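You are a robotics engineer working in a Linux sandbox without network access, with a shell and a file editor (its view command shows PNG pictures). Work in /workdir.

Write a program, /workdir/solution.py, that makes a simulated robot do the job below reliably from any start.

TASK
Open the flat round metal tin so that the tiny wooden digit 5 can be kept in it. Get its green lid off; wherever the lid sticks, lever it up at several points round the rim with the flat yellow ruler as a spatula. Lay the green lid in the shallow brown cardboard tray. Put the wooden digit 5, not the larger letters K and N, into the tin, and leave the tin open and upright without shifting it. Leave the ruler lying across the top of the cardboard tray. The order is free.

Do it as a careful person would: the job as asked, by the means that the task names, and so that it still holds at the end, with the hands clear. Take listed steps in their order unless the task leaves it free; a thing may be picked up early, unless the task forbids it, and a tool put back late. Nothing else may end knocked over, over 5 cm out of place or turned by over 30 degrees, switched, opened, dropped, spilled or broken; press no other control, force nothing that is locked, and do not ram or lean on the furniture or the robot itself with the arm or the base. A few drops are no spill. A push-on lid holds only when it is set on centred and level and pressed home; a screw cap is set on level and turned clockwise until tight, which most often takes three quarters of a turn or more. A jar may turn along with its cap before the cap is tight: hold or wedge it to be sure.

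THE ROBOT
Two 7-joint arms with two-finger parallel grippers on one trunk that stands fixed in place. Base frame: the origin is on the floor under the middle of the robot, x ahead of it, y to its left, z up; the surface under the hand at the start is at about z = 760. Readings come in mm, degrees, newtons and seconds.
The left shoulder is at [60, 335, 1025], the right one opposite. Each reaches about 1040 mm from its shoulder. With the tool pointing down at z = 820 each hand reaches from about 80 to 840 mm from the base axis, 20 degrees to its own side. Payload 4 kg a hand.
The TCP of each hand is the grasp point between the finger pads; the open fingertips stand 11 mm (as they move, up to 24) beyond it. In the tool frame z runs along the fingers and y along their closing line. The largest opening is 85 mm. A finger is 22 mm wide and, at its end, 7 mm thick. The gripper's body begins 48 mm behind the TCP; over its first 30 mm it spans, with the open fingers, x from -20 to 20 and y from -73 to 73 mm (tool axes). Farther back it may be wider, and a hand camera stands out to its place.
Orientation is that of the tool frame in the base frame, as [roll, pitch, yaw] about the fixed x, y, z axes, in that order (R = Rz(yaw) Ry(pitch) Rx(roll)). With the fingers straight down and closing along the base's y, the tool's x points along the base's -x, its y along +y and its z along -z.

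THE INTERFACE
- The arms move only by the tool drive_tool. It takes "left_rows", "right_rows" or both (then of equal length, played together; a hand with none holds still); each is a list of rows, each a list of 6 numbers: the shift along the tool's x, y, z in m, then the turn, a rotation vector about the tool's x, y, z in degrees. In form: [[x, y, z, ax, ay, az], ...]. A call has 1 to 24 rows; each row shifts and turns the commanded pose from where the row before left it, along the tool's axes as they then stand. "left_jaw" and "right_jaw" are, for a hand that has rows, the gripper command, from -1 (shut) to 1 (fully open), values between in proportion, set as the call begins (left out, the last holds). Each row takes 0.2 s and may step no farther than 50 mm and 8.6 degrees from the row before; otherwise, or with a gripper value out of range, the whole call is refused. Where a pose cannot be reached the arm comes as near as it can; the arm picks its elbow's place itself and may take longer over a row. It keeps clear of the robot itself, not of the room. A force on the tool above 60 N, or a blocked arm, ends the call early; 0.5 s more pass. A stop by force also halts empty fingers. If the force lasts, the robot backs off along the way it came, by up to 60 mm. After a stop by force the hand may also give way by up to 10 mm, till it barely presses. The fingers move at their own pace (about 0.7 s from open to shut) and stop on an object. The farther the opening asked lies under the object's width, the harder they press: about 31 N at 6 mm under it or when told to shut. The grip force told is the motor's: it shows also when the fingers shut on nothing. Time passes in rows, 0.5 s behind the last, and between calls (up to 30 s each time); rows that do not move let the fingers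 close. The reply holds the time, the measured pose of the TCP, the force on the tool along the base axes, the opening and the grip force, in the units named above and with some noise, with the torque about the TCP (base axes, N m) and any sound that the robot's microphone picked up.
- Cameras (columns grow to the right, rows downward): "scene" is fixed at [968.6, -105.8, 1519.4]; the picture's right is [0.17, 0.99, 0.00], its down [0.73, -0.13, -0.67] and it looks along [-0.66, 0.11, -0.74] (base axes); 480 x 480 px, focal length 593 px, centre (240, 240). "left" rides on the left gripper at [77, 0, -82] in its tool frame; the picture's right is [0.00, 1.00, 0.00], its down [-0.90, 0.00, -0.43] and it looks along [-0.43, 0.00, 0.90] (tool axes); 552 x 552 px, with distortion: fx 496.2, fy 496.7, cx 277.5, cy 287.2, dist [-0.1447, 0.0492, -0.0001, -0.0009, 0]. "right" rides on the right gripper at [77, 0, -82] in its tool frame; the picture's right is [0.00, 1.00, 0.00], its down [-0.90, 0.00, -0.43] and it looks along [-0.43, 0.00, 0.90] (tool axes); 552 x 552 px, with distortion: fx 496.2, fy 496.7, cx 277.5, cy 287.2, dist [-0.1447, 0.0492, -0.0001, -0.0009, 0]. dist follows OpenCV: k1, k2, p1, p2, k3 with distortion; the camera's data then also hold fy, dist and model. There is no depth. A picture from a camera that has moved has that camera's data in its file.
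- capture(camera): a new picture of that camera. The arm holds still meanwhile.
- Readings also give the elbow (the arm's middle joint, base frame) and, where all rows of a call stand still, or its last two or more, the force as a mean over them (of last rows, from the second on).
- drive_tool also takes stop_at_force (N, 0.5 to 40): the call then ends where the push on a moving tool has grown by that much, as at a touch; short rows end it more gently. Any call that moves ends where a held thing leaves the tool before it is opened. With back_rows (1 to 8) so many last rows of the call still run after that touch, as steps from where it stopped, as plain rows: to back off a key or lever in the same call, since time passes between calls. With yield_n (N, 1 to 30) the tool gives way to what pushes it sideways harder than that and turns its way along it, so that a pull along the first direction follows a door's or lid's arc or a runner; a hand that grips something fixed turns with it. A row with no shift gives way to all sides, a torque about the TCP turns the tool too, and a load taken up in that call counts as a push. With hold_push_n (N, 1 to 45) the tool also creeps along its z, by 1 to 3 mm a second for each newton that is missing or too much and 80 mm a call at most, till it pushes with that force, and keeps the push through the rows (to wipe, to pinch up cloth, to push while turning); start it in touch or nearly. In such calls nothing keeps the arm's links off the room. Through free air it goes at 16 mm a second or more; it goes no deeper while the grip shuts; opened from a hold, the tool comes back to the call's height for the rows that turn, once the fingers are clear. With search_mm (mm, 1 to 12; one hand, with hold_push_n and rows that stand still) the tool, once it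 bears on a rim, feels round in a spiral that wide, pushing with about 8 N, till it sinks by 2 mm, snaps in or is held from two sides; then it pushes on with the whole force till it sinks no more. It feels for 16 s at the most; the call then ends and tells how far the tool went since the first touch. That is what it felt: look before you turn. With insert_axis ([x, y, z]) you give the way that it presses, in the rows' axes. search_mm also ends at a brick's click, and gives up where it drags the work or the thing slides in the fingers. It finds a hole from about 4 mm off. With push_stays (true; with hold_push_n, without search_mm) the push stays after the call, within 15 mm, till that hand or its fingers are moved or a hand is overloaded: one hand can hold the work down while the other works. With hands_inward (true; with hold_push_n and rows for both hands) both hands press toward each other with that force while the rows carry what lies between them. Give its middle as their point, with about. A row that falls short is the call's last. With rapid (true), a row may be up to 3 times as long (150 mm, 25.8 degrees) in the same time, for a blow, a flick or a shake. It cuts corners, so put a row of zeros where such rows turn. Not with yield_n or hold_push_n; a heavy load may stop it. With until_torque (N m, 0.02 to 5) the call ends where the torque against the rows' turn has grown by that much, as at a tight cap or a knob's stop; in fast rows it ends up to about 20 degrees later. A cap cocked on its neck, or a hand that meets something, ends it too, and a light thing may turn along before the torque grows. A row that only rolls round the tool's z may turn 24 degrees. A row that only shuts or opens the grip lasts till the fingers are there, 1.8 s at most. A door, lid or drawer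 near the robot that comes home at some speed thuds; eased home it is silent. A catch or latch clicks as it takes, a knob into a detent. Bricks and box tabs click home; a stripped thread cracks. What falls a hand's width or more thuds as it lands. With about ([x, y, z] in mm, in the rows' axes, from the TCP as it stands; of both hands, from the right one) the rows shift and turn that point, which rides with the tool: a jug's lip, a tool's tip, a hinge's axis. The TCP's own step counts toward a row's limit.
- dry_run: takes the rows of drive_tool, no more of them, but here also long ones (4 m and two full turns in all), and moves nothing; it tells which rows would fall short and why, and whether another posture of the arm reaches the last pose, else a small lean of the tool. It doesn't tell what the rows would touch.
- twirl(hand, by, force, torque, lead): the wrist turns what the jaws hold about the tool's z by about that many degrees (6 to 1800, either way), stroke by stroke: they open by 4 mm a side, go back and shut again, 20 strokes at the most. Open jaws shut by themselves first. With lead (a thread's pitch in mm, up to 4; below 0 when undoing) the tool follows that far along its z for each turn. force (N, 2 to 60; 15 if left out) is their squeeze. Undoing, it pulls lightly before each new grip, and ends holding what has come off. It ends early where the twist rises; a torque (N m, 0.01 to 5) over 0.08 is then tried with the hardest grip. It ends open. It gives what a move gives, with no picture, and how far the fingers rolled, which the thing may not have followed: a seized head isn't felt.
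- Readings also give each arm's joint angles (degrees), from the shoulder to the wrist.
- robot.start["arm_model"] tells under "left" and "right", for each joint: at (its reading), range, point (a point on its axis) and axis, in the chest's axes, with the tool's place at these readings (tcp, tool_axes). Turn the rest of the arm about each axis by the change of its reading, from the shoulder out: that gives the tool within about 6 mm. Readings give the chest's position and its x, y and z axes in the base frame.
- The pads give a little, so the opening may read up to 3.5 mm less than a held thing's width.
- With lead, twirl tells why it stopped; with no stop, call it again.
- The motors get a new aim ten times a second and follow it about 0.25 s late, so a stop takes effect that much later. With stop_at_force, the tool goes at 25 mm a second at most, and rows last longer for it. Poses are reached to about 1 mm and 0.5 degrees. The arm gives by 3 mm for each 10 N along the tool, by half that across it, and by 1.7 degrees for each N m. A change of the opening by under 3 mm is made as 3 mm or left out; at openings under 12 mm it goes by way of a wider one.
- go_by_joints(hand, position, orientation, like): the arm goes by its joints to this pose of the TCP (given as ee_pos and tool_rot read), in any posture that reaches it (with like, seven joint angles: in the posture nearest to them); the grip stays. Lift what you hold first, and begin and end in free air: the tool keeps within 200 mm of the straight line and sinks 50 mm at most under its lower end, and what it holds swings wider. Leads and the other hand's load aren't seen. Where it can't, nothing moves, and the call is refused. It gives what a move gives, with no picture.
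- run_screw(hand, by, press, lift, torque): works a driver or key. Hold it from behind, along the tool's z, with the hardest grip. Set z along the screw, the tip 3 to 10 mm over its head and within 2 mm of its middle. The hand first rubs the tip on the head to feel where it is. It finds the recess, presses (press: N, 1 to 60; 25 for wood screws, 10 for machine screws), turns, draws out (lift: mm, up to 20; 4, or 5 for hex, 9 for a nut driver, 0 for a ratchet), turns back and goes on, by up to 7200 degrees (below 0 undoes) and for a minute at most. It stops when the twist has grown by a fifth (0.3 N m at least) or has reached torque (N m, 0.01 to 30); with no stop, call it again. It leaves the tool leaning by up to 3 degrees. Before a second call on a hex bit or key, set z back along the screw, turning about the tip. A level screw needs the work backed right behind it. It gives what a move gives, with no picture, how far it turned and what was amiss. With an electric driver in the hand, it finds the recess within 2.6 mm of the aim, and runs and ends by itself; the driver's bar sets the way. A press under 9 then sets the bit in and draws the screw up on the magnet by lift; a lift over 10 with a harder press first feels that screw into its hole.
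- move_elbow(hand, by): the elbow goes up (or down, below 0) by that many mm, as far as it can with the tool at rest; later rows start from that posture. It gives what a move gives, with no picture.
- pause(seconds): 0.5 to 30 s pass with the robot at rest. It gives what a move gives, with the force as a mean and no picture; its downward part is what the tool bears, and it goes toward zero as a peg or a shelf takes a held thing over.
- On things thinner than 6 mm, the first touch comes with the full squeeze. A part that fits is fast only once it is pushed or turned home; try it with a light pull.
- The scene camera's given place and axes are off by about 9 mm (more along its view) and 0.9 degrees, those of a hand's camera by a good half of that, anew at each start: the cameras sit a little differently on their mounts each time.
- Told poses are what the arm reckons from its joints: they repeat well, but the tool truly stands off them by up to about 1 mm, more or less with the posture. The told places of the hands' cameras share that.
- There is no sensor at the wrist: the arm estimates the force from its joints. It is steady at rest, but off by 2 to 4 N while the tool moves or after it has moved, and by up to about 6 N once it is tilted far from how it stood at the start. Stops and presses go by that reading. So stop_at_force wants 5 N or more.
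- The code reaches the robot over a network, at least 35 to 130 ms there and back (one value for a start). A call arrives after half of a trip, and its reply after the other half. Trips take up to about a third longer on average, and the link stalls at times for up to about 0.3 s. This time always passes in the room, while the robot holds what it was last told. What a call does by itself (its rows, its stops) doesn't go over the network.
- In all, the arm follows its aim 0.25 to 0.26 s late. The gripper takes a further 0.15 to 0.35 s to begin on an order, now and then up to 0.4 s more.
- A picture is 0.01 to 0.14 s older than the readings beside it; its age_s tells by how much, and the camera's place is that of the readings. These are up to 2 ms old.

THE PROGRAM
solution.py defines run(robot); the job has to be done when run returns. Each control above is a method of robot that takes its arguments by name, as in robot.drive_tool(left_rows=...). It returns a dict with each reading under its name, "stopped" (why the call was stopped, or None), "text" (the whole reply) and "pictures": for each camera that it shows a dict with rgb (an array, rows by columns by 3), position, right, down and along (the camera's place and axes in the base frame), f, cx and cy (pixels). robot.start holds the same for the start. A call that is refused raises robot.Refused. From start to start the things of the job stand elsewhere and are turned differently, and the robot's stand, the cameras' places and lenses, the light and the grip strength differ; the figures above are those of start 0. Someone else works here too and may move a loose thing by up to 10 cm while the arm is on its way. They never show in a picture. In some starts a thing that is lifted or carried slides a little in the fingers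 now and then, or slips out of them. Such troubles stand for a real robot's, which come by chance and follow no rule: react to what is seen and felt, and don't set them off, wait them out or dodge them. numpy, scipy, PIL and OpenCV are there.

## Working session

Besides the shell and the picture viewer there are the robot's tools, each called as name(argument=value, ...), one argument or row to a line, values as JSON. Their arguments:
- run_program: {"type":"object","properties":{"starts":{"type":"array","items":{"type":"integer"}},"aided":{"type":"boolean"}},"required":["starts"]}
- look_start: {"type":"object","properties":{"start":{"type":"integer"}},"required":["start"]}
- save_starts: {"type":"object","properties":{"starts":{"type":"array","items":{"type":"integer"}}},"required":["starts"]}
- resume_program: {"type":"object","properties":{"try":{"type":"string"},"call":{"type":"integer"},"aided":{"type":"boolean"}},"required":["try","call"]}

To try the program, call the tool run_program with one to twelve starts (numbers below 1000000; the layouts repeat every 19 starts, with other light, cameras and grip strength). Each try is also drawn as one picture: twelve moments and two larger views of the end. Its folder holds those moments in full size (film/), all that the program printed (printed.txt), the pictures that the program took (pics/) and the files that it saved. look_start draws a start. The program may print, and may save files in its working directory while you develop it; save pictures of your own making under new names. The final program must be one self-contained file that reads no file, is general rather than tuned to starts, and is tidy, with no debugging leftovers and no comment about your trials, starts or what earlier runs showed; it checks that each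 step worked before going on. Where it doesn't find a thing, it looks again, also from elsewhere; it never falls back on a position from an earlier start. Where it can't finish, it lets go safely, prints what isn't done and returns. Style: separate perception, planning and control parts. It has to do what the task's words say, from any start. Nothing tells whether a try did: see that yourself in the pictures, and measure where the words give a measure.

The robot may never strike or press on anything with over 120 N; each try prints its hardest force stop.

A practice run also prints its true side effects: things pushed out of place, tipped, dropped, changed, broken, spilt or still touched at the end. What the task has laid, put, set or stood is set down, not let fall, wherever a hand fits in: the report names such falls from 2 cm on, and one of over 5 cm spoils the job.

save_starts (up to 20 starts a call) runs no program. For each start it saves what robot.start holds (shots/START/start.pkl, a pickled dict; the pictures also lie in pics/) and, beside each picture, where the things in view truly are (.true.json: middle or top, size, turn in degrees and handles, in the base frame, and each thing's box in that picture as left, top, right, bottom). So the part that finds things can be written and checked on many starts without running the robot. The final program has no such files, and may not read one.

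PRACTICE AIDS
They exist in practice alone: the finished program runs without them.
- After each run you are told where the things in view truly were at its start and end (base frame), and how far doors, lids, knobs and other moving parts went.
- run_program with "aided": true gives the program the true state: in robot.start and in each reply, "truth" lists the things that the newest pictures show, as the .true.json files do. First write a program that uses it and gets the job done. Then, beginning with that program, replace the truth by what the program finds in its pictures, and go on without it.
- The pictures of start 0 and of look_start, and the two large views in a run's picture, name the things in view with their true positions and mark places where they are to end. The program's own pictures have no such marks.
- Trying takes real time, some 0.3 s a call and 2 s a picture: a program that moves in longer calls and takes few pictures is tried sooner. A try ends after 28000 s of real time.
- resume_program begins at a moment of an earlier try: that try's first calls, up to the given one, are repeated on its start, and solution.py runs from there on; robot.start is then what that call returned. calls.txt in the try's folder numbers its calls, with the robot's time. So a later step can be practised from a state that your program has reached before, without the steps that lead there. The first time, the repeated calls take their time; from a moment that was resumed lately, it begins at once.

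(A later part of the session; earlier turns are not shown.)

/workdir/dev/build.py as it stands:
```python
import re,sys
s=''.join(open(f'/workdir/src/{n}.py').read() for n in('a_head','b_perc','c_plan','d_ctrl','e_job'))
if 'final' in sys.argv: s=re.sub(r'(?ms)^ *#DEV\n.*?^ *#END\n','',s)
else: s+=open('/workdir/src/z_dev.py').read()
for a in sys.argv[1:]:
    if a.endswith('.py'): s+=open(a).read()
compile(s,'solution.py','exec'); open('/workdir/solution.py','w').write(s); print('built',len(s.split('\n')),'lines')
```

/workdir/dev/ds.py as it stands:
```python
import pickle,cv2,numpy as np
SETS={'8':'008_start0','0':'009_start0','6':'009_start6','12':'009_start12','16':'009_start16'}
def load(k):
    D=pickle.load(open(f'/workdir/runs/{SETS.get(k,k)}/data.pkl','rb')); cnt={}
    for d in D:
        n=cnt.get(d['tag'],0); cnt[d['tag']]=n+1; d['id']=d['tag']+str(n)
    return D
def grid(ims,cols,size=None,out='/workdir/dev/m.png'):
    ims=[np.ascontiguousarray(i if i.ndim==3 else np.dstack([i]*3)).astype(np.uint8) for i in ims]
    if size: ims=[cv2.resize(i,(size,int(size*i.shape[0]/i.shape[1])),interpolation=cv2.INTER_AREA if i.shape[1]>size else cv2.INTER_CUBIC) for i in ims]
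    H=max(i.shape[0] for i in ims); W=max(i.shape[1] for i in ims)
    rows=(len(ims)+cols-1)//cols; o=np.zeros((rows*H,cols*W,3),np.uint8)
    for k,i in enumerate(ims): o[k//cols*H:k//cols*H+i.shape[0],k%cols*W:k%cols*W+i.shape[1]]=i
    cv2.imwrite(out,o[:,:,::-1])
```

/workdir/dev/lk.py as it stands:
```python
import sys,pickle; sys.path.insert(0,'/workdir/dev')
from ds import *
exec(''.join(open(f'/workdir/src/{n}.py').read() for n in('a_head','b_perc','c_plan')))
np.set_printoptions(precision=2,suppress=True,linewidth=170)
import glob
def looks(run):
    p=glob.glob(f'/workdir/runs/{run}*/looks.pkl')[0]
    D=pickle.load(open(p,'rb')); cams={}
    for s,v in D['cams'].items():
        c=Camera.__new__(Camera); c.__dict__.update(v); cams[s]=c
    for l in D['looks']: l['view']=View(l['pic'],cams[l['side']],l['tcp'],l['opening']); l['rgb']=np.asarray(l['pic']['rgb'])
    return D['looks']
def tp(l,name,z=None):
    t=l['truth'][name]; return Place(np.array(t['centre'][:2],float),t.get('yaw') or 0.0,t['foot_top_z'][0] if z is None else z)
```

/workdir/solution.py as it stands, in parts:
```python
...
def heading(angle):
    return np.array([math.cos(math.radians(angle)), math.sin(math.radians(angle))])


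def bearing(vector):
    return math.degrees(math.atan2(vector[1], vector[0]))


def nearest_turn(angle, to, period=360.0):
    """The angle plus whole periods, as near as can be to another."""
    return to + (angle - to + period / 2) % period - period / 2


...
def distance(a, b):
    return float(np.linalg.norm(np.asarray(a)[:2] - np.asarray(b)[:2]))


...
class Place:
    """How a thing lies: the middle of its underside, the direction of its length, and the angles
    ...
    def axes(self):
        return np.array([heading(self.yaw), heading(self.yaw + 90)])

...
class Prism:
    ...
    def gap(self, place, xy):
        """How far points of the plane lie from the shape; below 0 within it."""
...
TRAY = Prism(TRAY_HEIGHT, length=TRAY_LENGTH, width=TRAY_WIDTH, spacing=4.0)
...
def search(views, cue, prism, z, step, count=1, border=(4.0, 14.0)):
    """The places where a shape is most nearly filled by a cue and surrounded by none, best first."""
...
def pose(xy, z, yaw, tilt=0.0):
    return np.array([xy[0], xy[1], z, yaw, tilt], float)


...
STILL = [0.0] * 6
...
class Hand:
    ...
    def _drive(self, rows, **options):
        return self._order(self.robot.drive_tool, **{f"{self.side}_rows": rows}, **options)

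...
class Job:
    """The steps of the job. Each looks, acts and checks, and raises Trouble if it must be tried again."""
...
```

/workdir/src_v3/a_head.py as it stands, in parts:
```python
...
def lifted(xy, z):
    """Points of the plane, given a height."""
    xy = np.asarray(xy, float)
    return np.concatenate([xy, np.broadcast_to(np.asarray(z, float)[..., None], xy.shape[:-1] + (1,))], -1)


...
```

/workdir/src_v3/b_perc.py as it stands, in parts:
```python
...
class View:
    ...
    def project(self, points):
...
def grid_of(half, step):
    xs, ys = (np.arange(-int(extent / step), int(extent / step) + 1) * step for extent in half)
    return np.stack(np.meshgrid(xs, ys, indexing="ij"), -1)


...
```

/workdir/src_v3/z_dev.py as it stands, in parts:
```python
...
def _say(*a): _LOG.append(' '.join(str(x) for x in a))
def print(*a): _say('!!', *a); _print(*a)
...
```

```bash
cd /workdir && cp solution.py dev/final_v1.py && cat > dev/faults.py <<'EOF'


# ---- self-made faults, to exercise the recovery code
import os, re
_S = int(re.search(r'start(\d+)', os.getcwd()).group(1)); _F = _S % 100 % 10; _done = []
_carry, _survey = Job.carry, Job.survey
def _drop(job, xy):
    h = job.hand; _done.append(1)
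    if xy is not None: _carry(job, pose(xy, 0.0, h.pose[3]))
    _say('FAULT: drop', job.grip.name, h.pose)
    h._drive([STILL] * 4, **{f"{h.side}_jaw": min(2 * (h.opening + 10) / 85 - 1, 1.0)})
def _carry2(job, goal):
    sc, n = job.scene, job.grip.name
    if not _done:
        u = heading(bearing(sc.tray.xy - sc.tin.xy))
        if n == 'lid':
            if _F == 0: _drop(job, goal[:2])
            if _F == 1: _drop(job, sc.tin.xy + 15 * u)
            if _F == 2 and distance(goal, sc.tray.xy) < 40:
                _drop(job, next(p for p in np.linspace(sc.tin.xy, sc.tray.xy, 200) if TRAY.gap(sc.tray, p) < 4))
            if _F == 3: _drop(job, None)
        if n == 'digit' and _F == 6: _drop(job, sc.tin.xy + 27 * u)
        if n == 'digit' and _F == 8: _drop(job, sc.tin.xy + 37 * u)
        if n == 'ruler' and _F == 7 and distance(goal, sc.tray.xy) < 150 and sc.lid_in_tray:
            _carry(job, goal); _drop(job, goal[:2] + 130 * heading(nearest_turn(goal[3], 180, 180)))
    _carry(job, goal)
def _survey2(job):
    _survey(job); sc = job.scene
    if _F == 4: sc.tray = replace(sc.tray, xy=sc.tray.xy + 60 * sc.tray.axes[1]); _say('FAULT: tray')
    if _F == 5:
        sc.lid = replace(sc.lid, xy=sc.lid.xy + [-20, 50]); sc.tin = Place(sc.lid.xy); _say('FAULT: tin')
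Job.carry, Job.survey = _carry2, _survey2
EOF
python3 dev/build.py dev/faults.py
```

```text
built 1593 lines
```

run_program(
  starts=[100,101,102,103,104,105,106,107,108],
  aided=true,
)

```text
start 100: the program ran to its end; ended at 346 s after 205 calls; force stops 0; side effects: none; picture: runs/020_start100/film.png
truly, at the start (base frame, mm): tin lid middle [520.0, 50.0, 775.0], turned 90.0 degrees; carton lid top [439.0, -220.0, 764.0], turned -26.0 degrees; wooden digit five middle [582.0, -63.0, 761.0], turned -51.0 degrees; ruler middle [333.0, 75.0, 761.0], turned 82.0 degrees; box lid middle [439.0, -220.0, 772.0], turned -26.0 degrees; wooden letter n middle [630.0, -245.0, 761.0], turned 65.0 degrees; wooden letter k middle [650.0, -280.0, 761.0], turned 110.0 degrees; slotted base middle [620.0, 140.0, 763.0], turned 94.0 degrees; plain panel middle [648.0, -147.0, 761.0], turned 85.0 degrees; napkin holder middle [665.0, 375.0, 797.0], turned 93.0 degrees; engraved panel middle [658.0, -23.0, 761.0], turned 96.0 degrees; napkin holder middle [742.0, 373.0, 797.0], turned 89.0 degrees; sanding block middle [850.0, -270.0, 775.0], turned 170.0 degrees; varnish bottle middle [857.0, 270.0, 820.0], turned 152.0 degrees; scorched panel middle [849.0, -116.0, 761.0], turned 102.0 degrees
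truly, at the end (base frame, mm): tin lid middle [416.0, -209.0, 769.0], turned 98.0 degrees; carton lid top [439.0, -220.0, 764.0], turned -26.0 degrees; wooden digit five middle [521.0, 50.0, 765.0], turned -52.0 degrees; needle tin middle [520.0, 50.0, 768.0], turned 90.0 degrees; ruler middle [439.0, -222.0, 786.0], turned 64.0 degrees; box lid middle [439.0, -220.0, 772.0], turned -26.0 degrees; napkin holder middle [665.0, 375.0, 797.0], turned 93.0 degrees; wooden letter k middle [650.0, -280.0, 761.0], turned 110.0 degrees; wooden letter n middle [630.0, -245.0, 761.0], turned 65.0 degrees; slotted base middle [620.0, 140.0, 763.0], turned 94.0 degrees; plain panel middle [648.0, -147.0, 761.0], turned 85.0 degrees
Trouble: the load has left the fingers
Trouble: the ruler is not where it was
The job is done.
t 346 calls 205 pics 52

start 101: the program ran to its end; ended at 475 s after 287 calls; force stops 0; side effects: none; picture: runs/020_start101/film.png
truly, at the start (base frame, mm): tin lid middle [470.0, 100.0, 775.0], turned 90.0 degrees; carton lid top [367.0, -164.0, 764.0], turned 62.0 degrees; wooden digit five middle [239.0, 58.0, 761.0], turned -13.0 degrees; needle tin middle [470.0, 100.0, 768.0], turned 90.0 degrees; ruler middle [291.0, 282.0, 761.0], turned -66.0 degrees; box lid middle [367.0, -164.0, 772.0], turned 62.0 degrees; slotted base middle [570.0, 190.0, 763.0], turned 94.0 degrees; wooden letter n middle [580.0, -195.0, 761.0], turned 65.0 degrees; plain panel middle [598.0, -97.0, 761.0], turned 85.0 degrees; wooden letter k middle [600.0, -230.0, 761.0], turned 110.0 degrees; napkin holder middle [615.0, 425.0, 797.0], turned 93.0 degrees; engraved panel middle [608.0, 27.0, 761.0], turned 96.0 degrees; napkin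 holder middle [692.0, 423.0, 797.0], turned 89.0 degrees; varnish bottle middle [807.0, 320.0, 820.0], turned 152.0 degrees; napkin holder middle [628.0, 550.0, 797.0], turned 86.0 degrees
truly, at the end (base frame, mm): tin lid middle [381.0, -142.0, 769.0], turned 174.0 degrees; carton lid top [367.0, -164.0, 764.0], turned 62.0 degrees; wooden digit five middle [469.0, 102.0, 765.0], turned -12.0 degrees; needle tin middle [469.0, 101.0, 768.0], turned 90.0 degrees; ruler middle [365.0, -124.0, 786.0], turned -28.0 degrees; box lid middle [367.0, -164.0, 772.0], turned 62.0 degrees; napkin holder middle [615.0, 425.0, 797.0], turned 93.0 degrees; napkin holder middle [628.0, 550.0, 797.0], turned 86.0 degrees; napkin holder middle [692.0, 423.0, 797.0], turned 89.0 degrees; napkin holder middle [615.0, 675.0, 797.0], turned 88.0 degrees; napkin holder middle [735.0, 529.0, 798.0], turned 84.0 degrees; napkin holder middle [715.0, 657.0, 798.0], turned 86.0 degrees; slotted base middle [570.0, 190.0, 763.0], turned 94.0 degrees; wooden letter n middle [580.0, -195.0, 761.0], turned 65.0 degrees; mixing cup middle [550.0, 800.0, 781.0], turned 90.0 degrees; bottle cap middle [800.0, 409.0, 768.0], turned 90.0 degrees
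Trouble: the ruler is not where it was
Trouble: the load has left the fingers
Trouble: the load has left the fingers
Trouble: the load has left the fingers
Trouble: the load has left the fingers
Trouble: the load has left the fingers
Trouble: the load has left the fingers
Trouble: the load has left the fingers
The job is done.
t 475 calls 287 pics 69

start 102: the program ran to its end; ended at 476 s after 274 calls; force stops 0; side effects: none; picture: runs/020_start102/film.png
truly, at the start (base frame, mm): tin lid middle [520.0, 100.0, 775.0], turned 90.0 degrees; carton lid top [438.0, -161.0, 764.0], turned -55.0 degrees; wooden digit five middle [288.0, -60.0, 761.0], turned -4.0 degrees; needle tin middle [520.0, 100.0, 768.0], turned 90.0 degrees; ruler middle [410.0, 262.0, 761.0], turned 25.0 degrees; box lid middle [438.0, -161.0, 772.0], turned -55.0 degrees; slotted base middle [620.0, 190.0, 763.0], turned 94.0 degrees; wooden letter n middle [630.0, -195.0, 761.0], turned 65.0 degrees; plain panel middle [648.0, -97.0, 761.0], turned 85.0 degrees; wooden letter k middle [650.0, -230.0, 761.0], turned 110.0 degrees; engraved panel middle [658.0, 27.0, 761.0], turned 96.0 degrees
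truly, at the end (base frame, mm): tin lid middle [425.0, -140.0, 769.0], turned 86.0 degrees; carton lid top [431.0, -169.0, 764.0], turned -53.0 degrees; wooden digit five middle [520.0, 100.0, 765.0], turned -6.0 degrees; needle tin middle [520.0, 100.0, 768.0], turned 90.0 degrees; ruler middle [431.0, -170.0, 786.0], turned 37.0 degrees; box lid middle [431.0, -169.0, 772.0], turned -53.0 degrees; wooden letter k middle [650.0, -230.0, 761.0], turned 110.0 degrees; slotted base middle [620.0, 190.0, 763.0], turned 94.0 degrees; wooden letter n middle [630.0, -195.0, 761.0], turned 65.0 degrees
Trouble: the load has left the fingers
Trouble: the fingers did not shut on the thing
Trouble: the fingers did not shut on the thing
Trouble: the fingers did not shut on the thing
Trouble: the lid is not where it was
The job is done.
t 476 calls 274 pics 70

start 103: the program ran to its end; ended at 367 s after 216 calls; force stops 0; side effects: none; picture: runs/020_start103/film.png
truly, at the start (base frame, mm): tin lid middle [470.0, 0.0, 775.0], turned 90.0 degrees; carton lid top [444.0, -254.0, 764.0], turned 78.0 degrees; wooden digit five middle [299.0, 166.0, 761.0], turned -159.0 degrees; needle tin middle [470.0, 0.0, 768.0], turned 90.0 degrees; ruler middle [378.0, 60.0, 761.0], turned 100.0 degrees; box lid middle [444.0, -254.0, 772.0], turned 78.0 degrees; slotted base middle [570.0, 90.0, 763.0], turned 94.0 degrees; napkin holder middle [615.0, 325.0, 797.0], turned 93.0 degrees; napkin holder middle [692.0, 323.0, 797.0], turned 89.0 degrees; wooden letter n middle [580.0, -295.0, 761.0], turned 65.0 degrees; plain panel middle [598.0, -197.0, 761.0], turned 85.0 degrees; wooden letter k middle [600.0, -330.0, 761.0], turned 110.0 degrees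; engraved panel middle [608.0, -73.0, 761.0], turned 96.0 degrees; varnish bottle middle [807.0, 220.0, 820.0], turned 152.0 degrees; napkin holder middle [628.0, 450.0, 797.0], turned 86.0 degrees; bottle cap middle [800.0, 309.0, 768.0], turned 90.0 degrees
truly, at the end (base frame, mm): tin lid middle [449.0, -230.0, 769.0], turned 97.0 degrees; carton lid top [444.0, -254.0, 764.0], turned 78.0 degrees; wooden digit five middle [470.0, -1.0, 765.0], turned -158.0 degrees; needle tin middle [470.0, -1.0, 768.0], turned 90.0 degrees; ruler middle [444.0, -254.0, 786.0], turned 168.0 degrees; box lid middle [444.0, -254.0, 772.0], turned 78.0 degrees; napkin holder middle [615.0, 325.0, 797.0], turned 93.0 degrees; wooden letter k middle [600.0, -330.0, 761.0], turned 110.0 degrees; wooden letter n middle [580.0, -295.0, 761.0], turned 65.0 degrees; napkin holder middle [692.0, 323.0, 797.0], turned 89.0 degrees; plain panel middle [598.0, -197.0, 761.0], turned 85.0 degrees; paper sheet middle [809.0, 473.0, 760.0], its own corners [[918.0, 267.0, 760.0], [904.0, 679.0, 760.0], [669.0, 671.0, 760.0], [720.0, 277.0, 760.0]], 100% lying open; bottle cap middle [800.0, 309.0, 768.0], turned 90.0 degrees
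Trouble: the load has left the fingers
Trouble: the ruler does not lie across the tray
The job is done.
t 367 calls 216 pics 53

start 104: the program ran to its end; ended at 583 s after 335 calls; force stops 0; side effects: none; picture: runs/020_start104/film.png
truly, at the start (base frame, mm): tin lid middle [470.0, 0.0, 775.0], turned 90.0 degrees; carton lid top [374.0, -195.0, 764.0], turned -44.0 degrees; wooden digit five middle [534.0, -165.0, 761.0], turned -111.0 degrees; needle tin middle [470.0, 0.0, 768.0], turned 90.0 degrees; ruler middle [289.0, 107.0, 761.0], turned -99.0 degrees; box lid middle [374.0, -195.0, 772.0], turned -44.0 degrees; slotted base middle [570.0, 90.0, 763.0], turned 94.0 degrees; napkin holder middle [615.0, 325.0, 797.0], turned 93.0 degrees; napkin holder middle [692.0, 323.0, 797.0], turned 89.0 degrees; wooden letter n middle [580.0, -295.0, 761.0], turned 65.0 degrees; engraved panel middle [608.0, -73.0, 761.0], turned 96.0 degrees; wooden letter k middle [600.0, -330.0, 761.0], turned 110.0 degrees; varnish bottle middle [807.0, 220.0, 820.0], turned 152.0 degrees; plain panel middle [598.0, -197.0, 761.0], turned 85.0 degrees; napkin holder middle [628.0, 450.0, 797.0], turned 86.0 degrees; bottle cap middle [800.0, 309.0, 768.0], turned 90.0 degrees
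truly, at the end (base frame, mm): tin lid middle [357.0, -174.0, 769.0], turned 93.0 degrees; carton lid top [358.0, -193.0, 764.0], turned -38.0 degrees; wooden digit five middle [470.0, 1.0, 765.0], turned -108.0 degrees; needle tin middle [470.0, 0.0, 768.0], turned 90.0 degrees; ruler middle [360.0, -193.0, 786.0], turned -128.0 degrees; box lid middle [358.0, -193.0, 772.0], turned -38.0 degrees; napkin holder middle [615.0, 325.0, 797.0], turned 93.0 degrees; wooden letter k middle [600.0, -330.0, 761.0], turned 110.0 degrees; wooden letter n middle [580.0, -295.0, 761.0], turned 65.0 degrees; plain panel middle [598.0, -197.0, 761.0], turned 85.0 degrees; sanding block middle [800.0, -320.0, 775.0], turned 170.0 degrees
Trouble: the ruler has slid in the fingers
Trouble: the lid did not come down on the tray's floor
Trouble: the fingers did not shut on the thing
Trouble: the fingers did not shut on the thing
Trouble: the lid is not where it was
Trouble: the lid is not where it was
Trouble: the lid is not where it was
Trouble: the lid is not where it was
Trouble: the lid is not where it was
Trouble: the lid is not where it was
Trouble: the lid is not where it was
Trouble: the load has left the fingers
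The job is done.
t 583 calls 335 pics 92

start 105: the program ran to its end; ended at 477 s after 278 calls; force stops 0; side effects: none; picture: runs/020_start105/film.png
truly, at the start (base frame, mm): tin lid middle [520.0, 0.0, 775.0], turned 90.0 degrees; carton lid top [494.0, -205.0, 764.0], turned 66.0 degrees; wooden digit five middle [418.0, 90.0, 761.0], turned -67.0 degrees; needle tin middle [520.0, 0.0, 768.0], turned 90.0 degrees; ruler middle [353.0, 45.0, 761.0], turned 85.0 degrees; box lid middle [494.0, -205.0, 772.0], turned 66.0 degrees; slotted base middle [620.0, 90.0, 763.0], turned 94.0 degrees; napkin holder middle [665.0, 325.0, 797.0], turned 93.0 degrees; wooden letter n middle [630.0, -295.0, 761.0], turned 65.0 degrees; engraved panel middle [658.0, -73.0, 761.0], turned 96.0 degrees; wooden letter k middle [650.0, -330.0, 761.0], turned 110.0 degrees; plain panel middle [648.0, -197.0, 761.0], turned 85.0 degrees; napkin holder middle [742.0, 323.0, 797.0], turned 89.0 degrees; varnish bottle middle [857.0, 220.0, 820.0], turned 152.0 degrees; bottle cap middle [850.0, 309.0, 768.0], turned 90.0 degrees
truly, at the end (base frame, mm): tin lid middle [504.0, -182.0, 769.0], turned 87.0 degrees; carton lid top [494.0, -205.0, 764.0], turned 66.0 degrees; wooden digit five middle [519.0, 1.0, 765.0], turned -68.0 degrees; needle tin middle [519.0, 2.0, 768.0], turned 90.0 degrees; ruler middle [494.0, -205.0, 786.0], turned 156.0 degrees; box lid middle [494.0, -205.0, 772.0], turned 66.0 degrees; wooden letter k middle [650.0, -330.0, 761.0], turned 110.0 degrees; wooden letter n middle [630.0, -295.0, 761.0], turned 65.0 degrees; plain panel middle [648.0, -197.0, 761.0], turned 85.0 degrees
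Trouble: the lid is not where it was
Trouble: the load has left the fingers
Trouble: the load has left the fingers
Trouble: the load has left the fingers
The job is done.
t 477 calls 278 pics 67

start 106: the program ran to its end; ended at 340 s after 203 calls; force stops 0; side effects: none; picture: runs/020_start106/film.png
truly, at the start (base frame, mm): tin lid middle [570.0, 0.0, 775.0], turned 90.0 degrees; carton lid top [521.0, -203.0, 764.0], turned 65.0 degrees; wooden digit five middle [485.0, 43.0, 761.0], turned -83.0 degrees; needle tin middle [570.0, 0.0, 768.0], turned 90.0 degrees; ruler middle [470.0, 242.0, 761.0], turned 93.0 degrees; box lid middle [521.0, -203.0, 772.0], turned 65.0 degrees; plain panel middle [698.0, -197.0, 761.0], turned 85.0 degrees; wooden letter n middle [680.0, -295.0, 761.0], turned 65.0 degrees; slotted base middle [670.0, 90.0, 763.0], turned 94.0 degrees; napkin holder middle [715.0, 325.0, 797.0], turned 93.0 degrees; engraved panel middle [708.0, -73.0, 761.0], turned 96.0 degrees; wooden letter k middle [700.0, -330.0, 761.0], turned 110.0 degrees; napkin holder middle [792.0, 323.0, 797.0], turned 89.0 degrees; napkin holder middle [728.0, 450.0, 797.0], turned 86.0 degrees; varnish bottle middle [907.0, 220.0, 820.0], turned 152.0 degrees; napkin holder middle [835.0, 429.0, 798.0], turned 84.0 degrees
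truly, at the end (base frame, mm): tin lid middle [532.0, -181.0, 769.0], turned 84.0 degrees; carton lid top [521.0, -203.0, 764.0], turned 65.0 degrees; wooden digit five middle [563.0, -27.0, 776.0], turned -85.0 degrees; needle tin middle [570.0, 0.0, 768.0], turned 90.0 degrees; ruler middle [518.0, -204.0, 786.0], turned 155.0 degrees; box lid middle [521.0, -203.0, 772.0], turned 65.0 degrees; napkin holder middle [715.0, 325.0, 797.0], turned 93.0 degrees; wooden letter k middle [700.0, -330.0, 761.0], turned 110.0 degrees; wooden letter n middle [680.0, -295.0, 761.0], turned 65.0 degrees; napkin holder middle [792.0, 323.0, 797.0], turned 89.0 degrees; plain panel middle [698.0, -197.0, 761.0], turned 85.0 degrees
Trouble: the digit is not where it was
Trouble: the load has left the fingers
Trouble: there is no room to take the digit
Trouble: there is no room to take the digit
Trouble: there is no room to take the digit
Not done: putting the digit 5 into the tin.
t 340 calls 203 pics 58

start 107: the program ran to its end; ended at 549 s after 282 calls; force stops 0; side effects: ruler on the floor; ruler was dropped, not set down; picture: runs/020_start107/film.png
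truly, at the start (base frame, mm): tin lid middle [570.0, 100.0, 775.0], turned 90.0 degrees; carton lid top [496.0, -109.0, 764.0], turned 102.0 degrees; wooden digit five middle [613.0, 43.0, 761.0], turned -119.0 degrees; needle tin middle [570.0, 100.0, 768.0], turned 90.0 degrees; ruler middle [412.0, 196.0, 761.0], turned -79.0 degrees; box lid middle [496.0, -109.0, 772.0], turned 102.0 degrees; slotted base middle [670.0, 190.0, 763.0], turned 94.0 degrees; napkin holder middle [715.0, 425.0, 797.0], turned 93.0 degrees; engraved panel middle [708.0, 27.0, 761.0], turned 96.0 degrees; napkin holder middle [792.0, 423.0, 797.0], turned 89.0 degrees; wooden letter n middle [680.0, -195.0, 761.0], turned 65.0 degrees; wooden letter k middle [700.0, -230.0, 761.0], turned 110.0 degrees; plain panel middle [698.0, -97.0, 761.0], turned 85.0 degrees; napkin holder middle [728.0, 550.0, 797.0], turned 86.0 degrees
truly, at the end (base frame, mm): tin lid middle [491.0, -84.0, 769.0], turned 92.0 degrees; carton lid top [496.0, -109.0, 764.0], turned 101.0 degrees; wooden digit five middle [570.0, 100.0, 765.0], turned -118.0 degrees; needle tin middle [570.0, 100.0, 768.0], turned 90.0 degrees; box lid middle [496.0, -109.0, 772.0], turned 101.0 degrees; slotted base middle [670.0, 190.0, 763.0], turned 94.0 degrees; wooden letter n middle [680.0, -195.0, 761.0], turned 65.0 degrees
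Trouble: the load has left the fingers
Trouble: the ruler is nowhere to be seen
Trouble: the ruler is nowhere to be seen
Trouble: the ruler is nowhere to be seen
Not done: laying the ruler across the tray.
t 548 calls 282 pics 93

start 108: the program ran to its end; ended at 802 s after 420 calls; force stops 0; side effects: none; picture: runs/020_start108/film.png
truly, at the start (base frame, mm): tin lid middle [570.0, 0.0, 775.0], turned 90.0 degrees; carton lid top [509.0, -191.0, 764.0], turned -83.0 degrees; wooden digit five middle [477.0, 128.0, 761.0], turned -35.0 degrees; needle tin middle [570.0, 0.0, 768.0], turned 90.0 degrees; ruler middle [379.0, 17.0, 761.0], turned -82.0 degrees; box lid middle [509.0, -191.0, 772.0], turned -83.0 degrees; napkin holder middle [715.0, 325.0, 797.0], turned 93.0 degrees; slotted base middle [670.0, 90.0, 763.0], turned 94.0 degrees; napkin holder middle [792.0, 323.0, 797.0], turned 89.0 degrees; napkin holder middle [728.0, 450.0, 797.0], turned 86.0 degrees; plain panel middle [698.0, -197.0, 761.0], turned 85.0 degrees; wooden letter n middle [680.0, -295.0, 761.0], turned 65.0 degrees
truly, at the end (base frame, mm): tin lid middle [511.0, -165.0, 769.0], turned 86.0 degrees; carton lid top [509.0, -191.0, 764.0], turned -83.0 degrees; wooden digit five middle [561.0, -53.0, 761.0], turned 60.0 degrees; needle tin middle [570.0, 0.0, 768.0], turned 90.0 degrees; ruler middle [508.0, -190.0, 786.0], turned 7.0 degrees; box lid middle [509.0, -191.0, 772.0], turned -83.0 degrees; napkin holder middle [715.0, 325.0, 797.0], turned 93.0 degrees; wooden letter k middle [700.0, -330.0, 761.0], turned 110.0 degrees; wooden letter n middle [680.0, -295.0, 761.0], turned 65.0 degrees; plain panel middle [698.0, -197.0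, 761.0], turned 85.0 degrees
Trouble: the load has left the fingers
Trouble: the digit is not where it was
Trouble: the digit is not where it was
Trouble: the digit is nowhere to be seen
Trouble: the digit is nowhere to be seen
Trouble: the digit is not where it was
Trouble: the digit is nowhere to be seen
Not done: putting the digit 5 into the tin.
t 802 calls 420 pics 156
```

```bash
cd /workdir && sed -n '/FAULT/,$p' runs/020_start108/log.txt | grep -vE '^ *[0-9]+ t=' | cut -c1-260 | head -50; echo; echo == 103; grep -B12 -A6 'does not lie' runs/020_start103/log.txt | cut -c1-220; echo == 107; grep -B8 -A12 FAULT runs/020_start107/log.txt | cut -c1-200
```

```text
FAULT: drop digit [ 559.4  -35.7  819.4 -124.1    0. ]
!! Trouble: the load has left the fingers
163 look #40
    find_open_tin P(570.5,0.6,yaw -0.0,z 760.0)   needle tin=[570.0, 0.0],90.0,t0,z[760.0, 775.0]
    digit_in_tin False  0.16 wooden digit five=[561.0, -53.0],60.0,t180,z[760.0, 763.0]
165 look #41
    find_open_tin P(570.4,0.4,yaw -0.0,z 760.0)   needle tin=[570.0, 0.0],90.0,t0,z[760.0, 775.0]
    digit_in_tin False  0.29 wooden digit five=[561.0, -53.0],60.0,t180,z[760.0, 763.0]
167 look #42
    find_open_tin P(570.4,0.6,yaw 0.0,z 760.0)   needle tin=[570.0, 0.0],90.0,t0,z[760.0, 775.0]
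    digit_in_tin False  0.32 wooden digit five=[561.0, -53.0],60.0,t180,z[760.0, 763.0]
169 look #43
    find_digit None  [(0.62, [321.0, 180.0]), (0.56, [562.0, -52.0]), (0.54, [417.0, -85.0]), (0.49, [690.0, 49.0]), (0.49, [657.0, 47.0]), (0.46, [677.0, -32.0])] wooden digit five=[561.0, -53.0],60.0,t180,z[760.0, 763.0]
171 look #44
    find_digit None  [(0.76, [667.0, -298.0]), (0.64, [562.0, -51.0]), (0.49, [691.0, 48.0]), (0.49, [657.0, 46.0]), (0.46, [676.0, -32.0]), (0.45, [683.0, -116.0])] wooden digit five=[561.0, -53.0],60.0,t180,z[760.0, 763.0]
173 look #45
    find_digit None  [(0.73, [690.0, -289.0]), (0.65, [596.0, -12.0]), (0.49, [659.0, 46.0]), (0.46, [676.0, -33.0]), (0.46, [674.0, -152.0]), (0.45, [683.0, -116.0])] wooden digit five=[561.0, -53.0],60.0,t180,z[760.0, 763.0]
176 look #46
    find_digit None  [(0.7, [561.0, -53.0]), (0.62, [570.0, 30.0]), (0.49, [658.0, 47.0]), (0.48, [652.0, 136.0]), (0.46, [677.0, -33.0]), (0.45, [683.0, -116.0])] wooden digit five=[561.0, -53.0],60.0,t180,z[760.0, 763.0]
180 look #47
    find_digit None  [(0.55, [312.0, 210.0])] wooden digit five=[561.0, -53.0],60.0,t180,z[760.0, 763.0]
182 look #48
    find_digit None  [(0.33, [317.0, 94.0])] wooden digit five=[561.0, -53.0],60.0,t180,z[760.0, 763.0]
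184 look #49
    find_digit None  [(0.43, [319.0, 23.0])] wooden digit five=[561.0, -53.0],60.0,t180,z[760.0, 763.0]
186 look #50
    find_digit None  [(0.48, [312.0, -108.0]), (0.44, [317.0, 304.0])] wooden digit five=[561.0, -53.0],60.0,t180,z[760.0, 763.0]
188 look #51
    find_digit None  [(0.63, [655.0, 47.0]), (0.59, [323.0, 337.0]), (0.56, [586.0, 6.0]), (0.55, [551.0, 10.0]), (0.49, [651.0, 134.0]), (0.34, [675.0, 136.0])] wooden digit five=[561.0, -53.0],60.0,t180,z[760.0, 763.0]
190 look #52
    find_digit None  [(0.51, [316.0, 54.0]), (0.49, [685.0, 136.0]), (0.49, [651.0, 133.0]), (0.48, [658.0, 44.0]), (0.42, [690.0, 47.0]), (0.0, [678.0, -31.0])] wooden digit five=[561.0, -53.0],60.0,t180,z[760.0, 763.0]
193 look #53
    find_digit None  [(0.67, [658.0, 46.0]), (0.62, [562.0, -51.0]), (0.58, [322.0, -159.0]), (0.46, [677.0, -32.0]), (0.46, [418.0, -92.0]), (0.42, [684.0, -115.0])] wooden digit five=[561.0, -53.0],60.0,t180,z[760.0, 763.0]
195 look #54
    find_digit None  [(0.77, [671.0, -284.0]), (0.49, [657.0, 45.0]), (0.46, [676.0, -32.0]), (0.45, [673.0, -152.0]), (0.45, [666.0, -236.0]), (0.44, [682.0, -115.0])] wooden digit five=[561.0, -53.0],60.0,t180,z[760.0, 763.0]
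197 look #55
    find_digit None  [(0.72, [353.0, -216.0]), (0.61, [321.0, 136.0]), (0.44, [437.0, -83.0]), (0.39, [512.0, -73.0]), (0.35, [444.0, -176.0]), (0.0, [431.0, -208.0])] wooden digit five=[561.0, -53.0],60.0,t180,z[760.0, 763.0]
199 look #56
    find_digit None  [(0.51, [590.0, -167.0]), (0.47, [366.0, -244.0]), (0.47, [308.0, 89.0]), (0.46, [365.0, -219.0]), (0.45, [441.0, -83.0]), (0.0, [672.0, -151.0])] wooden digit five=[561.0, -53.0],60.0,t180,z[760.0, 763.0]
201 look #57
    find_digit None  [(0.56, [112.0, -291.0]), (0.47, [349.0, -216.0]), (0.47, [346.0, -196.0]), (0.45, [463.0, -320.0]), (0.4, [318.0, -95.0]), (0.35, [525.0, -313.0])] wooden digit five=[561.0, -53.0],60.0,t180,z[760.0, 763.0]
203 look #58
    find_digit None  [(0.47, [360.0, -224.0]), (0.47, [358.0, -203.0]), (0.44, [472.0, -328.0]), (0.37, [313.0, -138.0]), (0.37, [243.0, -511.0])] wooden digit five=[561.0, -53.0],60.0,t180,z[760.0, 763.0]
205 look #59
    find_digit None  [(0.65, [690.0, -334.0]), (0.54, [435.0, -229.0]), (0.53, [670.0, -298.0]), (0.49, [448.0, -319.0]), (0.45, [668.0, -236.0]), (0.43, [578.0, -303.0])] wooden digit five=[561.0, -53.0],60.0,t180,z[760.0, 763.0]
207 look #60
    find_digit P(688.1,-118.0,yaw 276.0,z 760.0)  [(0.82, [688.0, -118.0]), (0.77, [688.0, -334.0]), (0.53, [691.0, -291.0]), (0.52, [670.0, -298.0]), (0.49, [456.0, -326.0]), (0.45, [667.0, -236.0])] wooden digit five=[561.0, -53.0],60.0,t180,z[760.0, 763.0]
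    plan_digit_grip G(r,[-0. -7.],turn 270,w 14.0,d 0.0)   
210 look #61
    track_digit None   wooden digit five=[561.0, -53.0],60.0,t180,z[760.0, 763.0]

== 103
155 t=267 withdraw l n=5 p=[415.0, -248.0, 820.0] yaw=-12.6 F=[0.5, -0.5, 0.5] w=41.2 g=0.0 j=[60, 63, 4, 43, -4, 74, -44]  
156 t=268 withdraw l n=3 p=[415.2, -248.0, 845.2] yaw=-12.6 F=[0.1, 0.0, -0.3] w=41.2 g=0.1 j=[60, 62, 4, 41, -4, 78, -44]  
157 t=273 park l n=19 p=[447.4, 480.9, 978.4] yaw=-49.7 F=[1.0, -1.0, -0.7] w=41.2 g=0.0 j=[-17, 18, 6, 97, -2, 65, 73]  
158 t=276 look_from r n=13 p=[478.8, -275.5, 970.3] yaw=-33.4 F=[1.6, -0.2, 0.5] w=85.1 g=0.1 j=[27, 20, 26, 98, -10, 64, -31]  
159 look #39
    find_tray P(445.4,-254.7,yaw 77.7,z 760.0)   box lid=[444.0, -254.0],78.0,t0,z[760.0, 785.0]
160 t=278 look_from r n=2 p=[477.0, -276.3, 969.9] yaw=-32.9 F=[1.7, -1.4, -0.5] w=85.1 g=0.1 j=[26, 20, 26, 98, -10, 64, -30]  
161 look #40
    find_loose_ruler None   ruler=[391.0, -242.0],167.0,t0,z[785.0, 788.0]
162 t=281 look_from r n=13 p=[466.5, -221.9, 969.9] yaw=57.0 F=[-0.4, -1.6, -1.0] w=85.1 g=0.1 j=[19, 19, 7, 98, -3, 63, 45]  
163 look #41
    find_loose_ruler P(392.8,-242.9,yaw 167.2,z 783.8,sl -0.2,ro -1.4)   ruler=[391.0, -242.0],167.0,t0,z[785.0, 788.0]
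!! Trouble: the ruler does not lie across the tray
    plan_ruler_transfer (G(r,[-30.   0.],turn 0,w 34.0,d 6.0),P(445.4,-254.7,yaw 167.7,z 785.0))   
164 t=286 close_in r n=12 p=[422.3, -249.0, 871.8] yaw=-13.0 F=[1.9, 0.4, 0.6] w=85.1 g=0.1 j=[29, 23, 22, 116, -12, 43, -13]  
165 t=288 close_in r n=3 p=[422.4, -248.9, 872.0] yaw=-13.0 F=[1.8, 0.3, 0.4] w=41.2 g=0.1 j=[29, 23, 22, 116, -12, 43, -13]  
166 look #42
    track_ruler P(392.9,-242.7,yaw 167.2,z 785.0)   ruler=[391.0, -242.0],167.0,t0,z[785.0, 788.0]
167 t=289 close_in r n=2 p=[422.0, -249.7, 846.2] yaw=-13.0 F=[1.0, -1.7, 1.5] w=41.2 g=0.0 j=[28, 26, 20, 118, -14, 38, -11]  
== 107
128 t=233 take l n=3 p=[586.8, 320.8, 783.0] yaw=84.9 F=[-1.4, 0.4, 3.3] w=34.0 g=21.7 j=[14, 48, 22, 89, -22, 47, -68]  
129 t=235 take l n=5 p=[586.2, 320.6, 789.2] yaw=84.9 F=[0.4, 0.8, -0.7] w=34.0 g=21.2 j=[14, 47, 22, 90, -22, 48, -69]  
130 t=237 carry l n=6 p=[586.8, 320.4, 817.9] yaw=84.9 F=[0.7, -1.5, -1.0] w=34.0 g=20.9 j=[14, 44, 23, 88, -20, 51, -70]  
131 t=242 carry l n=24 p=[370.1, 142.4, 819.8] yaw=58.1 F=[0.3, -0.3, 1.3] w=34.0 g=20.8 j=[43, 28, 16, 120, -15, 33, -74]  
132 t=248 carry l n=24 p=[465.8, -45.5, 819.9] yaw=11.8 F=[-0.6, 0.3, 1.7] w=34.0 g=21.7 j=[45, 46, 5, 81, -4, 54, -51]  
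133 t=250 carry l n=5 p=[496.7, -108.3, 819.4] yaw=11.8 F=[1.3, 0.5, 1.0] w=34.0 g=21.1 j=[47, 54, 5, 64, -5, 63, -54]  
134 t=250 carry l n=2 p=[496.6, -107.9, 818.4] yaw=11.8 F=[1.2, 0.2, 1.8] w=34.0 g=21.8 j=[47, 54, 5, 64, -5, 63, -54]  
135 t=253 carry l n=11 p=[369.5, -133.9, 818.3] yaw=11.8 F=[0.2, -0.9, 0.3] w=34.0 g=21.4 j=[59, 46, 5, 80, -5, 54, -65]  
FAULT: drop ruler [ 369.5 -133.9  818.3  191.8    0.1]
136 t=255 lay_ruler l n=4 p=[369.6, -133.9, 818.3] yaw=11.8 F=[0.0, -1.1, 0.6] w=43.9 g=0.0 j=[59, 46, 5, 80, -5, 54, -65]  
!! Trouble: the load has left the fingers
137 t=257 withdraw l n=5 p=[370.0, -134.2, 830.0] yaw=11.8 F=[0.3, 1.4, 1.1] w=43.9 g=0.0 j=[59, 45, 5, 80, -5, 55, -64]  
138 t=258 withdraw l n=2 p=[370.4, -134.2, 845.3] yaw=11.9 F=[0.7, -0.5, 1.8] w=43.9 g=0.1 j=[59, 44, 6, 78, -4, 58, -65]  ['heard: thud']
139 t=262 look_from l n=18 p=[361.6, -173.2, 969.3] yaw=-102.0 F=[-0.7, -0.5, -0.8] w=43.9 g=0.1 j=[49, 43, -22, 60, 15, 80, 34]  
140 t=264 look_from l n=3 p=[361.5, -173.2, 969.4] yaw=-102.0 F=[-0.8, -0.6, -0.6] w=84.8 g=0.1 j=[49, 43, -22, 60, 15, 80, 34]  
141 look #35
    find_loose_ruler None   ruler=[587.0, 320.0],-95.0,t0,z[760.0, 763.0]
142 t=268 look_from l n=14 p=[407.7, -141.4, 969.6] yaw=-11.5 F=[-1.0, -0.8, 1.7] w=84.8 g=0.1 j=[53, 41, -1, 60, 1, 79, -42]  
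143 look #36
    find_loose_ruler None   ruler=[587.0, 320.0],-95.0,t0,z[760.0, 763.0]
144 t=272 look_from l n=12 p=[387.2, -98.2, 970.2] yaw=63.4 F=[1.9, 0.1, 2.3] w=84.8 g=0.1 j=[61, 35, 16, 73, -9, 74, -109]  
```

View /workdir/runs/020_start107/film.png

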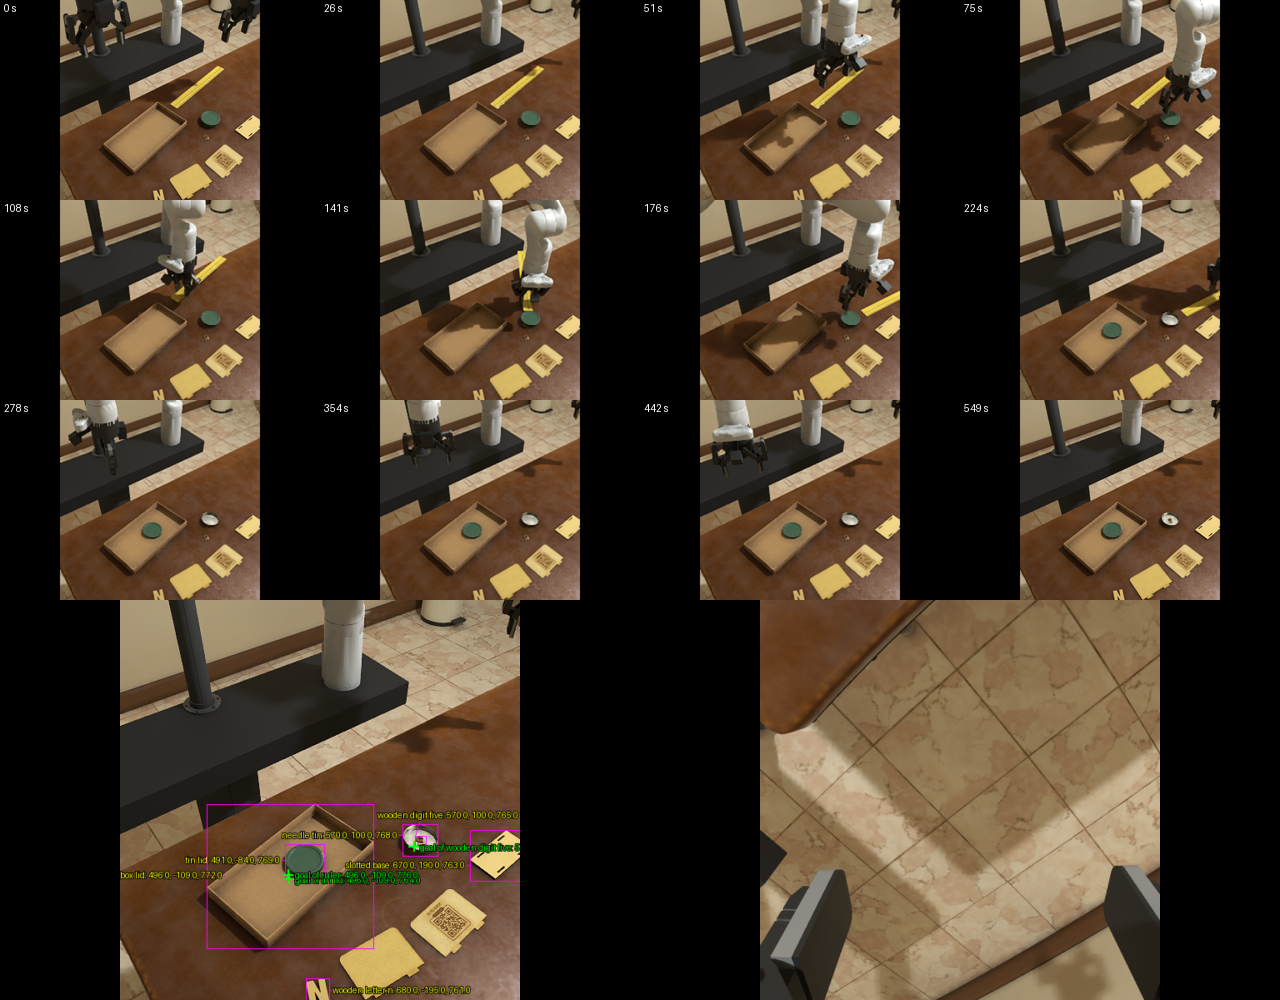

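```bash
cd /workdir && cat > dev/t1.py <<'EOF'
exec(open('/workdir/dev/lk.py').read())
ims=[]
def crop(l,p,r=22):
    v=l['view']; g=p.xy+grid_of((r,r),0.2)[::-1,::-1]; px=v.project(lifted(g,p.z+3)).astype(np.float32)
    return cv2.remap(l['rgb'],px,None,cv2.INTER_CUBIC)
L=looks('020_start108')
for i in (40,41,42,43,44,45,46,53): ims.append(crop(L[i],tp(L[i],'wooden digit five')))
for i in (37,38,1,4): ims.append(crop(L[i],tp(L[i],'wooden digit five')))
L=looks('020_start106'); n=len(L)
for i in range(n-12,n): 
    if i>=n-4: ims.append(crop(L[i],tp(L[i],'wooden digit five'))); print(i,L[i]['truth']['wooden digit five'])
im=np.vstack([np.hstack(ims[k:k+4]) for k in range(0,16,4)]); cv2.imwrite('/workdir/dev/m.png',im[...,::-1])
EOF
python3 dev/t1.py; sed -n '/FAULT/,$p' runs/020_start106/log.txt | grep -vE '^ *[0-9]+ t=' | cut -c1-200 | head -16
```

```text
54 {'name': 'wooden digit five', 'centre': [563.0, -27.0, 776.0], 'size': [14.0, 18.0, 3.0], 'yaw': -85.0, 'tilt': 2, 'foot_top_z': [775.0, 778.0]}
55 {'name': 'wooden digit five', 'centre': [563.0, -27.0, 776.0], 'size': [14.0, 18.0, 3.0], 'yaw': -85.0, 'tilt': 2, 'foot_top_z': [775.0, 778.0]}
56 {'name': 'wooden digit five', 'centre': [563.0, -27.0, 776.0], 'size': [14.0, 18.0, 3.0], 'yaw': -85.0, 'tilt': 2, 'foot_top_z': [775.0, 778.0]}
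57 {'name': 'wooden digit five', 'centre': [563.0, -27.0, 776.0], 'size': [14.0, 18.0, 3.0], 'yaw': -85.0, 'tilt': 2, 'foot_top_z': [775.0, 778.0]}
FAULT: drop digit [ 563.5  -26.7  818.2 -176.1   -0.1]
!! Trouble: the load has left the fingers
173 look #43
    find_open_tin P(570.4,-0.6,yaw -0.0,z 760.0)   needle tin=[570.0, 0.0],90.0,t0,z[760.0, 775.0]
    digit_in_tin False  0.05 wooden digit five=[563.0, -27.0],-85.0,t2,z[775.0, 778.0]
175 look #44
    find_open_tin P(570.4,-0.5,yaw -0.0,z 760.0)   needle tin=[570.0, 0.0],90.0,t0,z[760.0, 775.0]
    digit_in_tin False  0.05 wooden digit five=[563.0, -27.0],-85.0,t2,z[775.0, 778.0]
177 look #45
    find_open_tin P(569.9,-0.9,yaw -0.0,z 760.0)   needle tin=[570.0, 0.0],90.0,t0,z[760.0, 775.0]
    digit_in_tin False  0.13 wooden digit five=[563.0, -27.0],-85.0,t2,z[775.0, 778.0]
179 look #46
    find_digit None  [(0.7, [667.0, -194.0]), (0.69, [682.0, -116.0]), (0.69, [673.0, -155.0]), (0.49, [691.0, 46.0]), (0.49, [657.0, 44.0]), (0.46, [677.0, -35.0])] wooden digit five=[563.0, -27.0],-
181 look #47
    find_digit None  [(0.58, [723.0, -159.0]), (0.48, [692.0, 46.0]), (0.48, [657.0, 44.0]), (0.46, [676.0, -34.0]), (0.46, [514.0, -74.0]), (0.0, [322.0, -258.0])] wooden digit five=[563.0, -27.0],-8
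183 look #48
```

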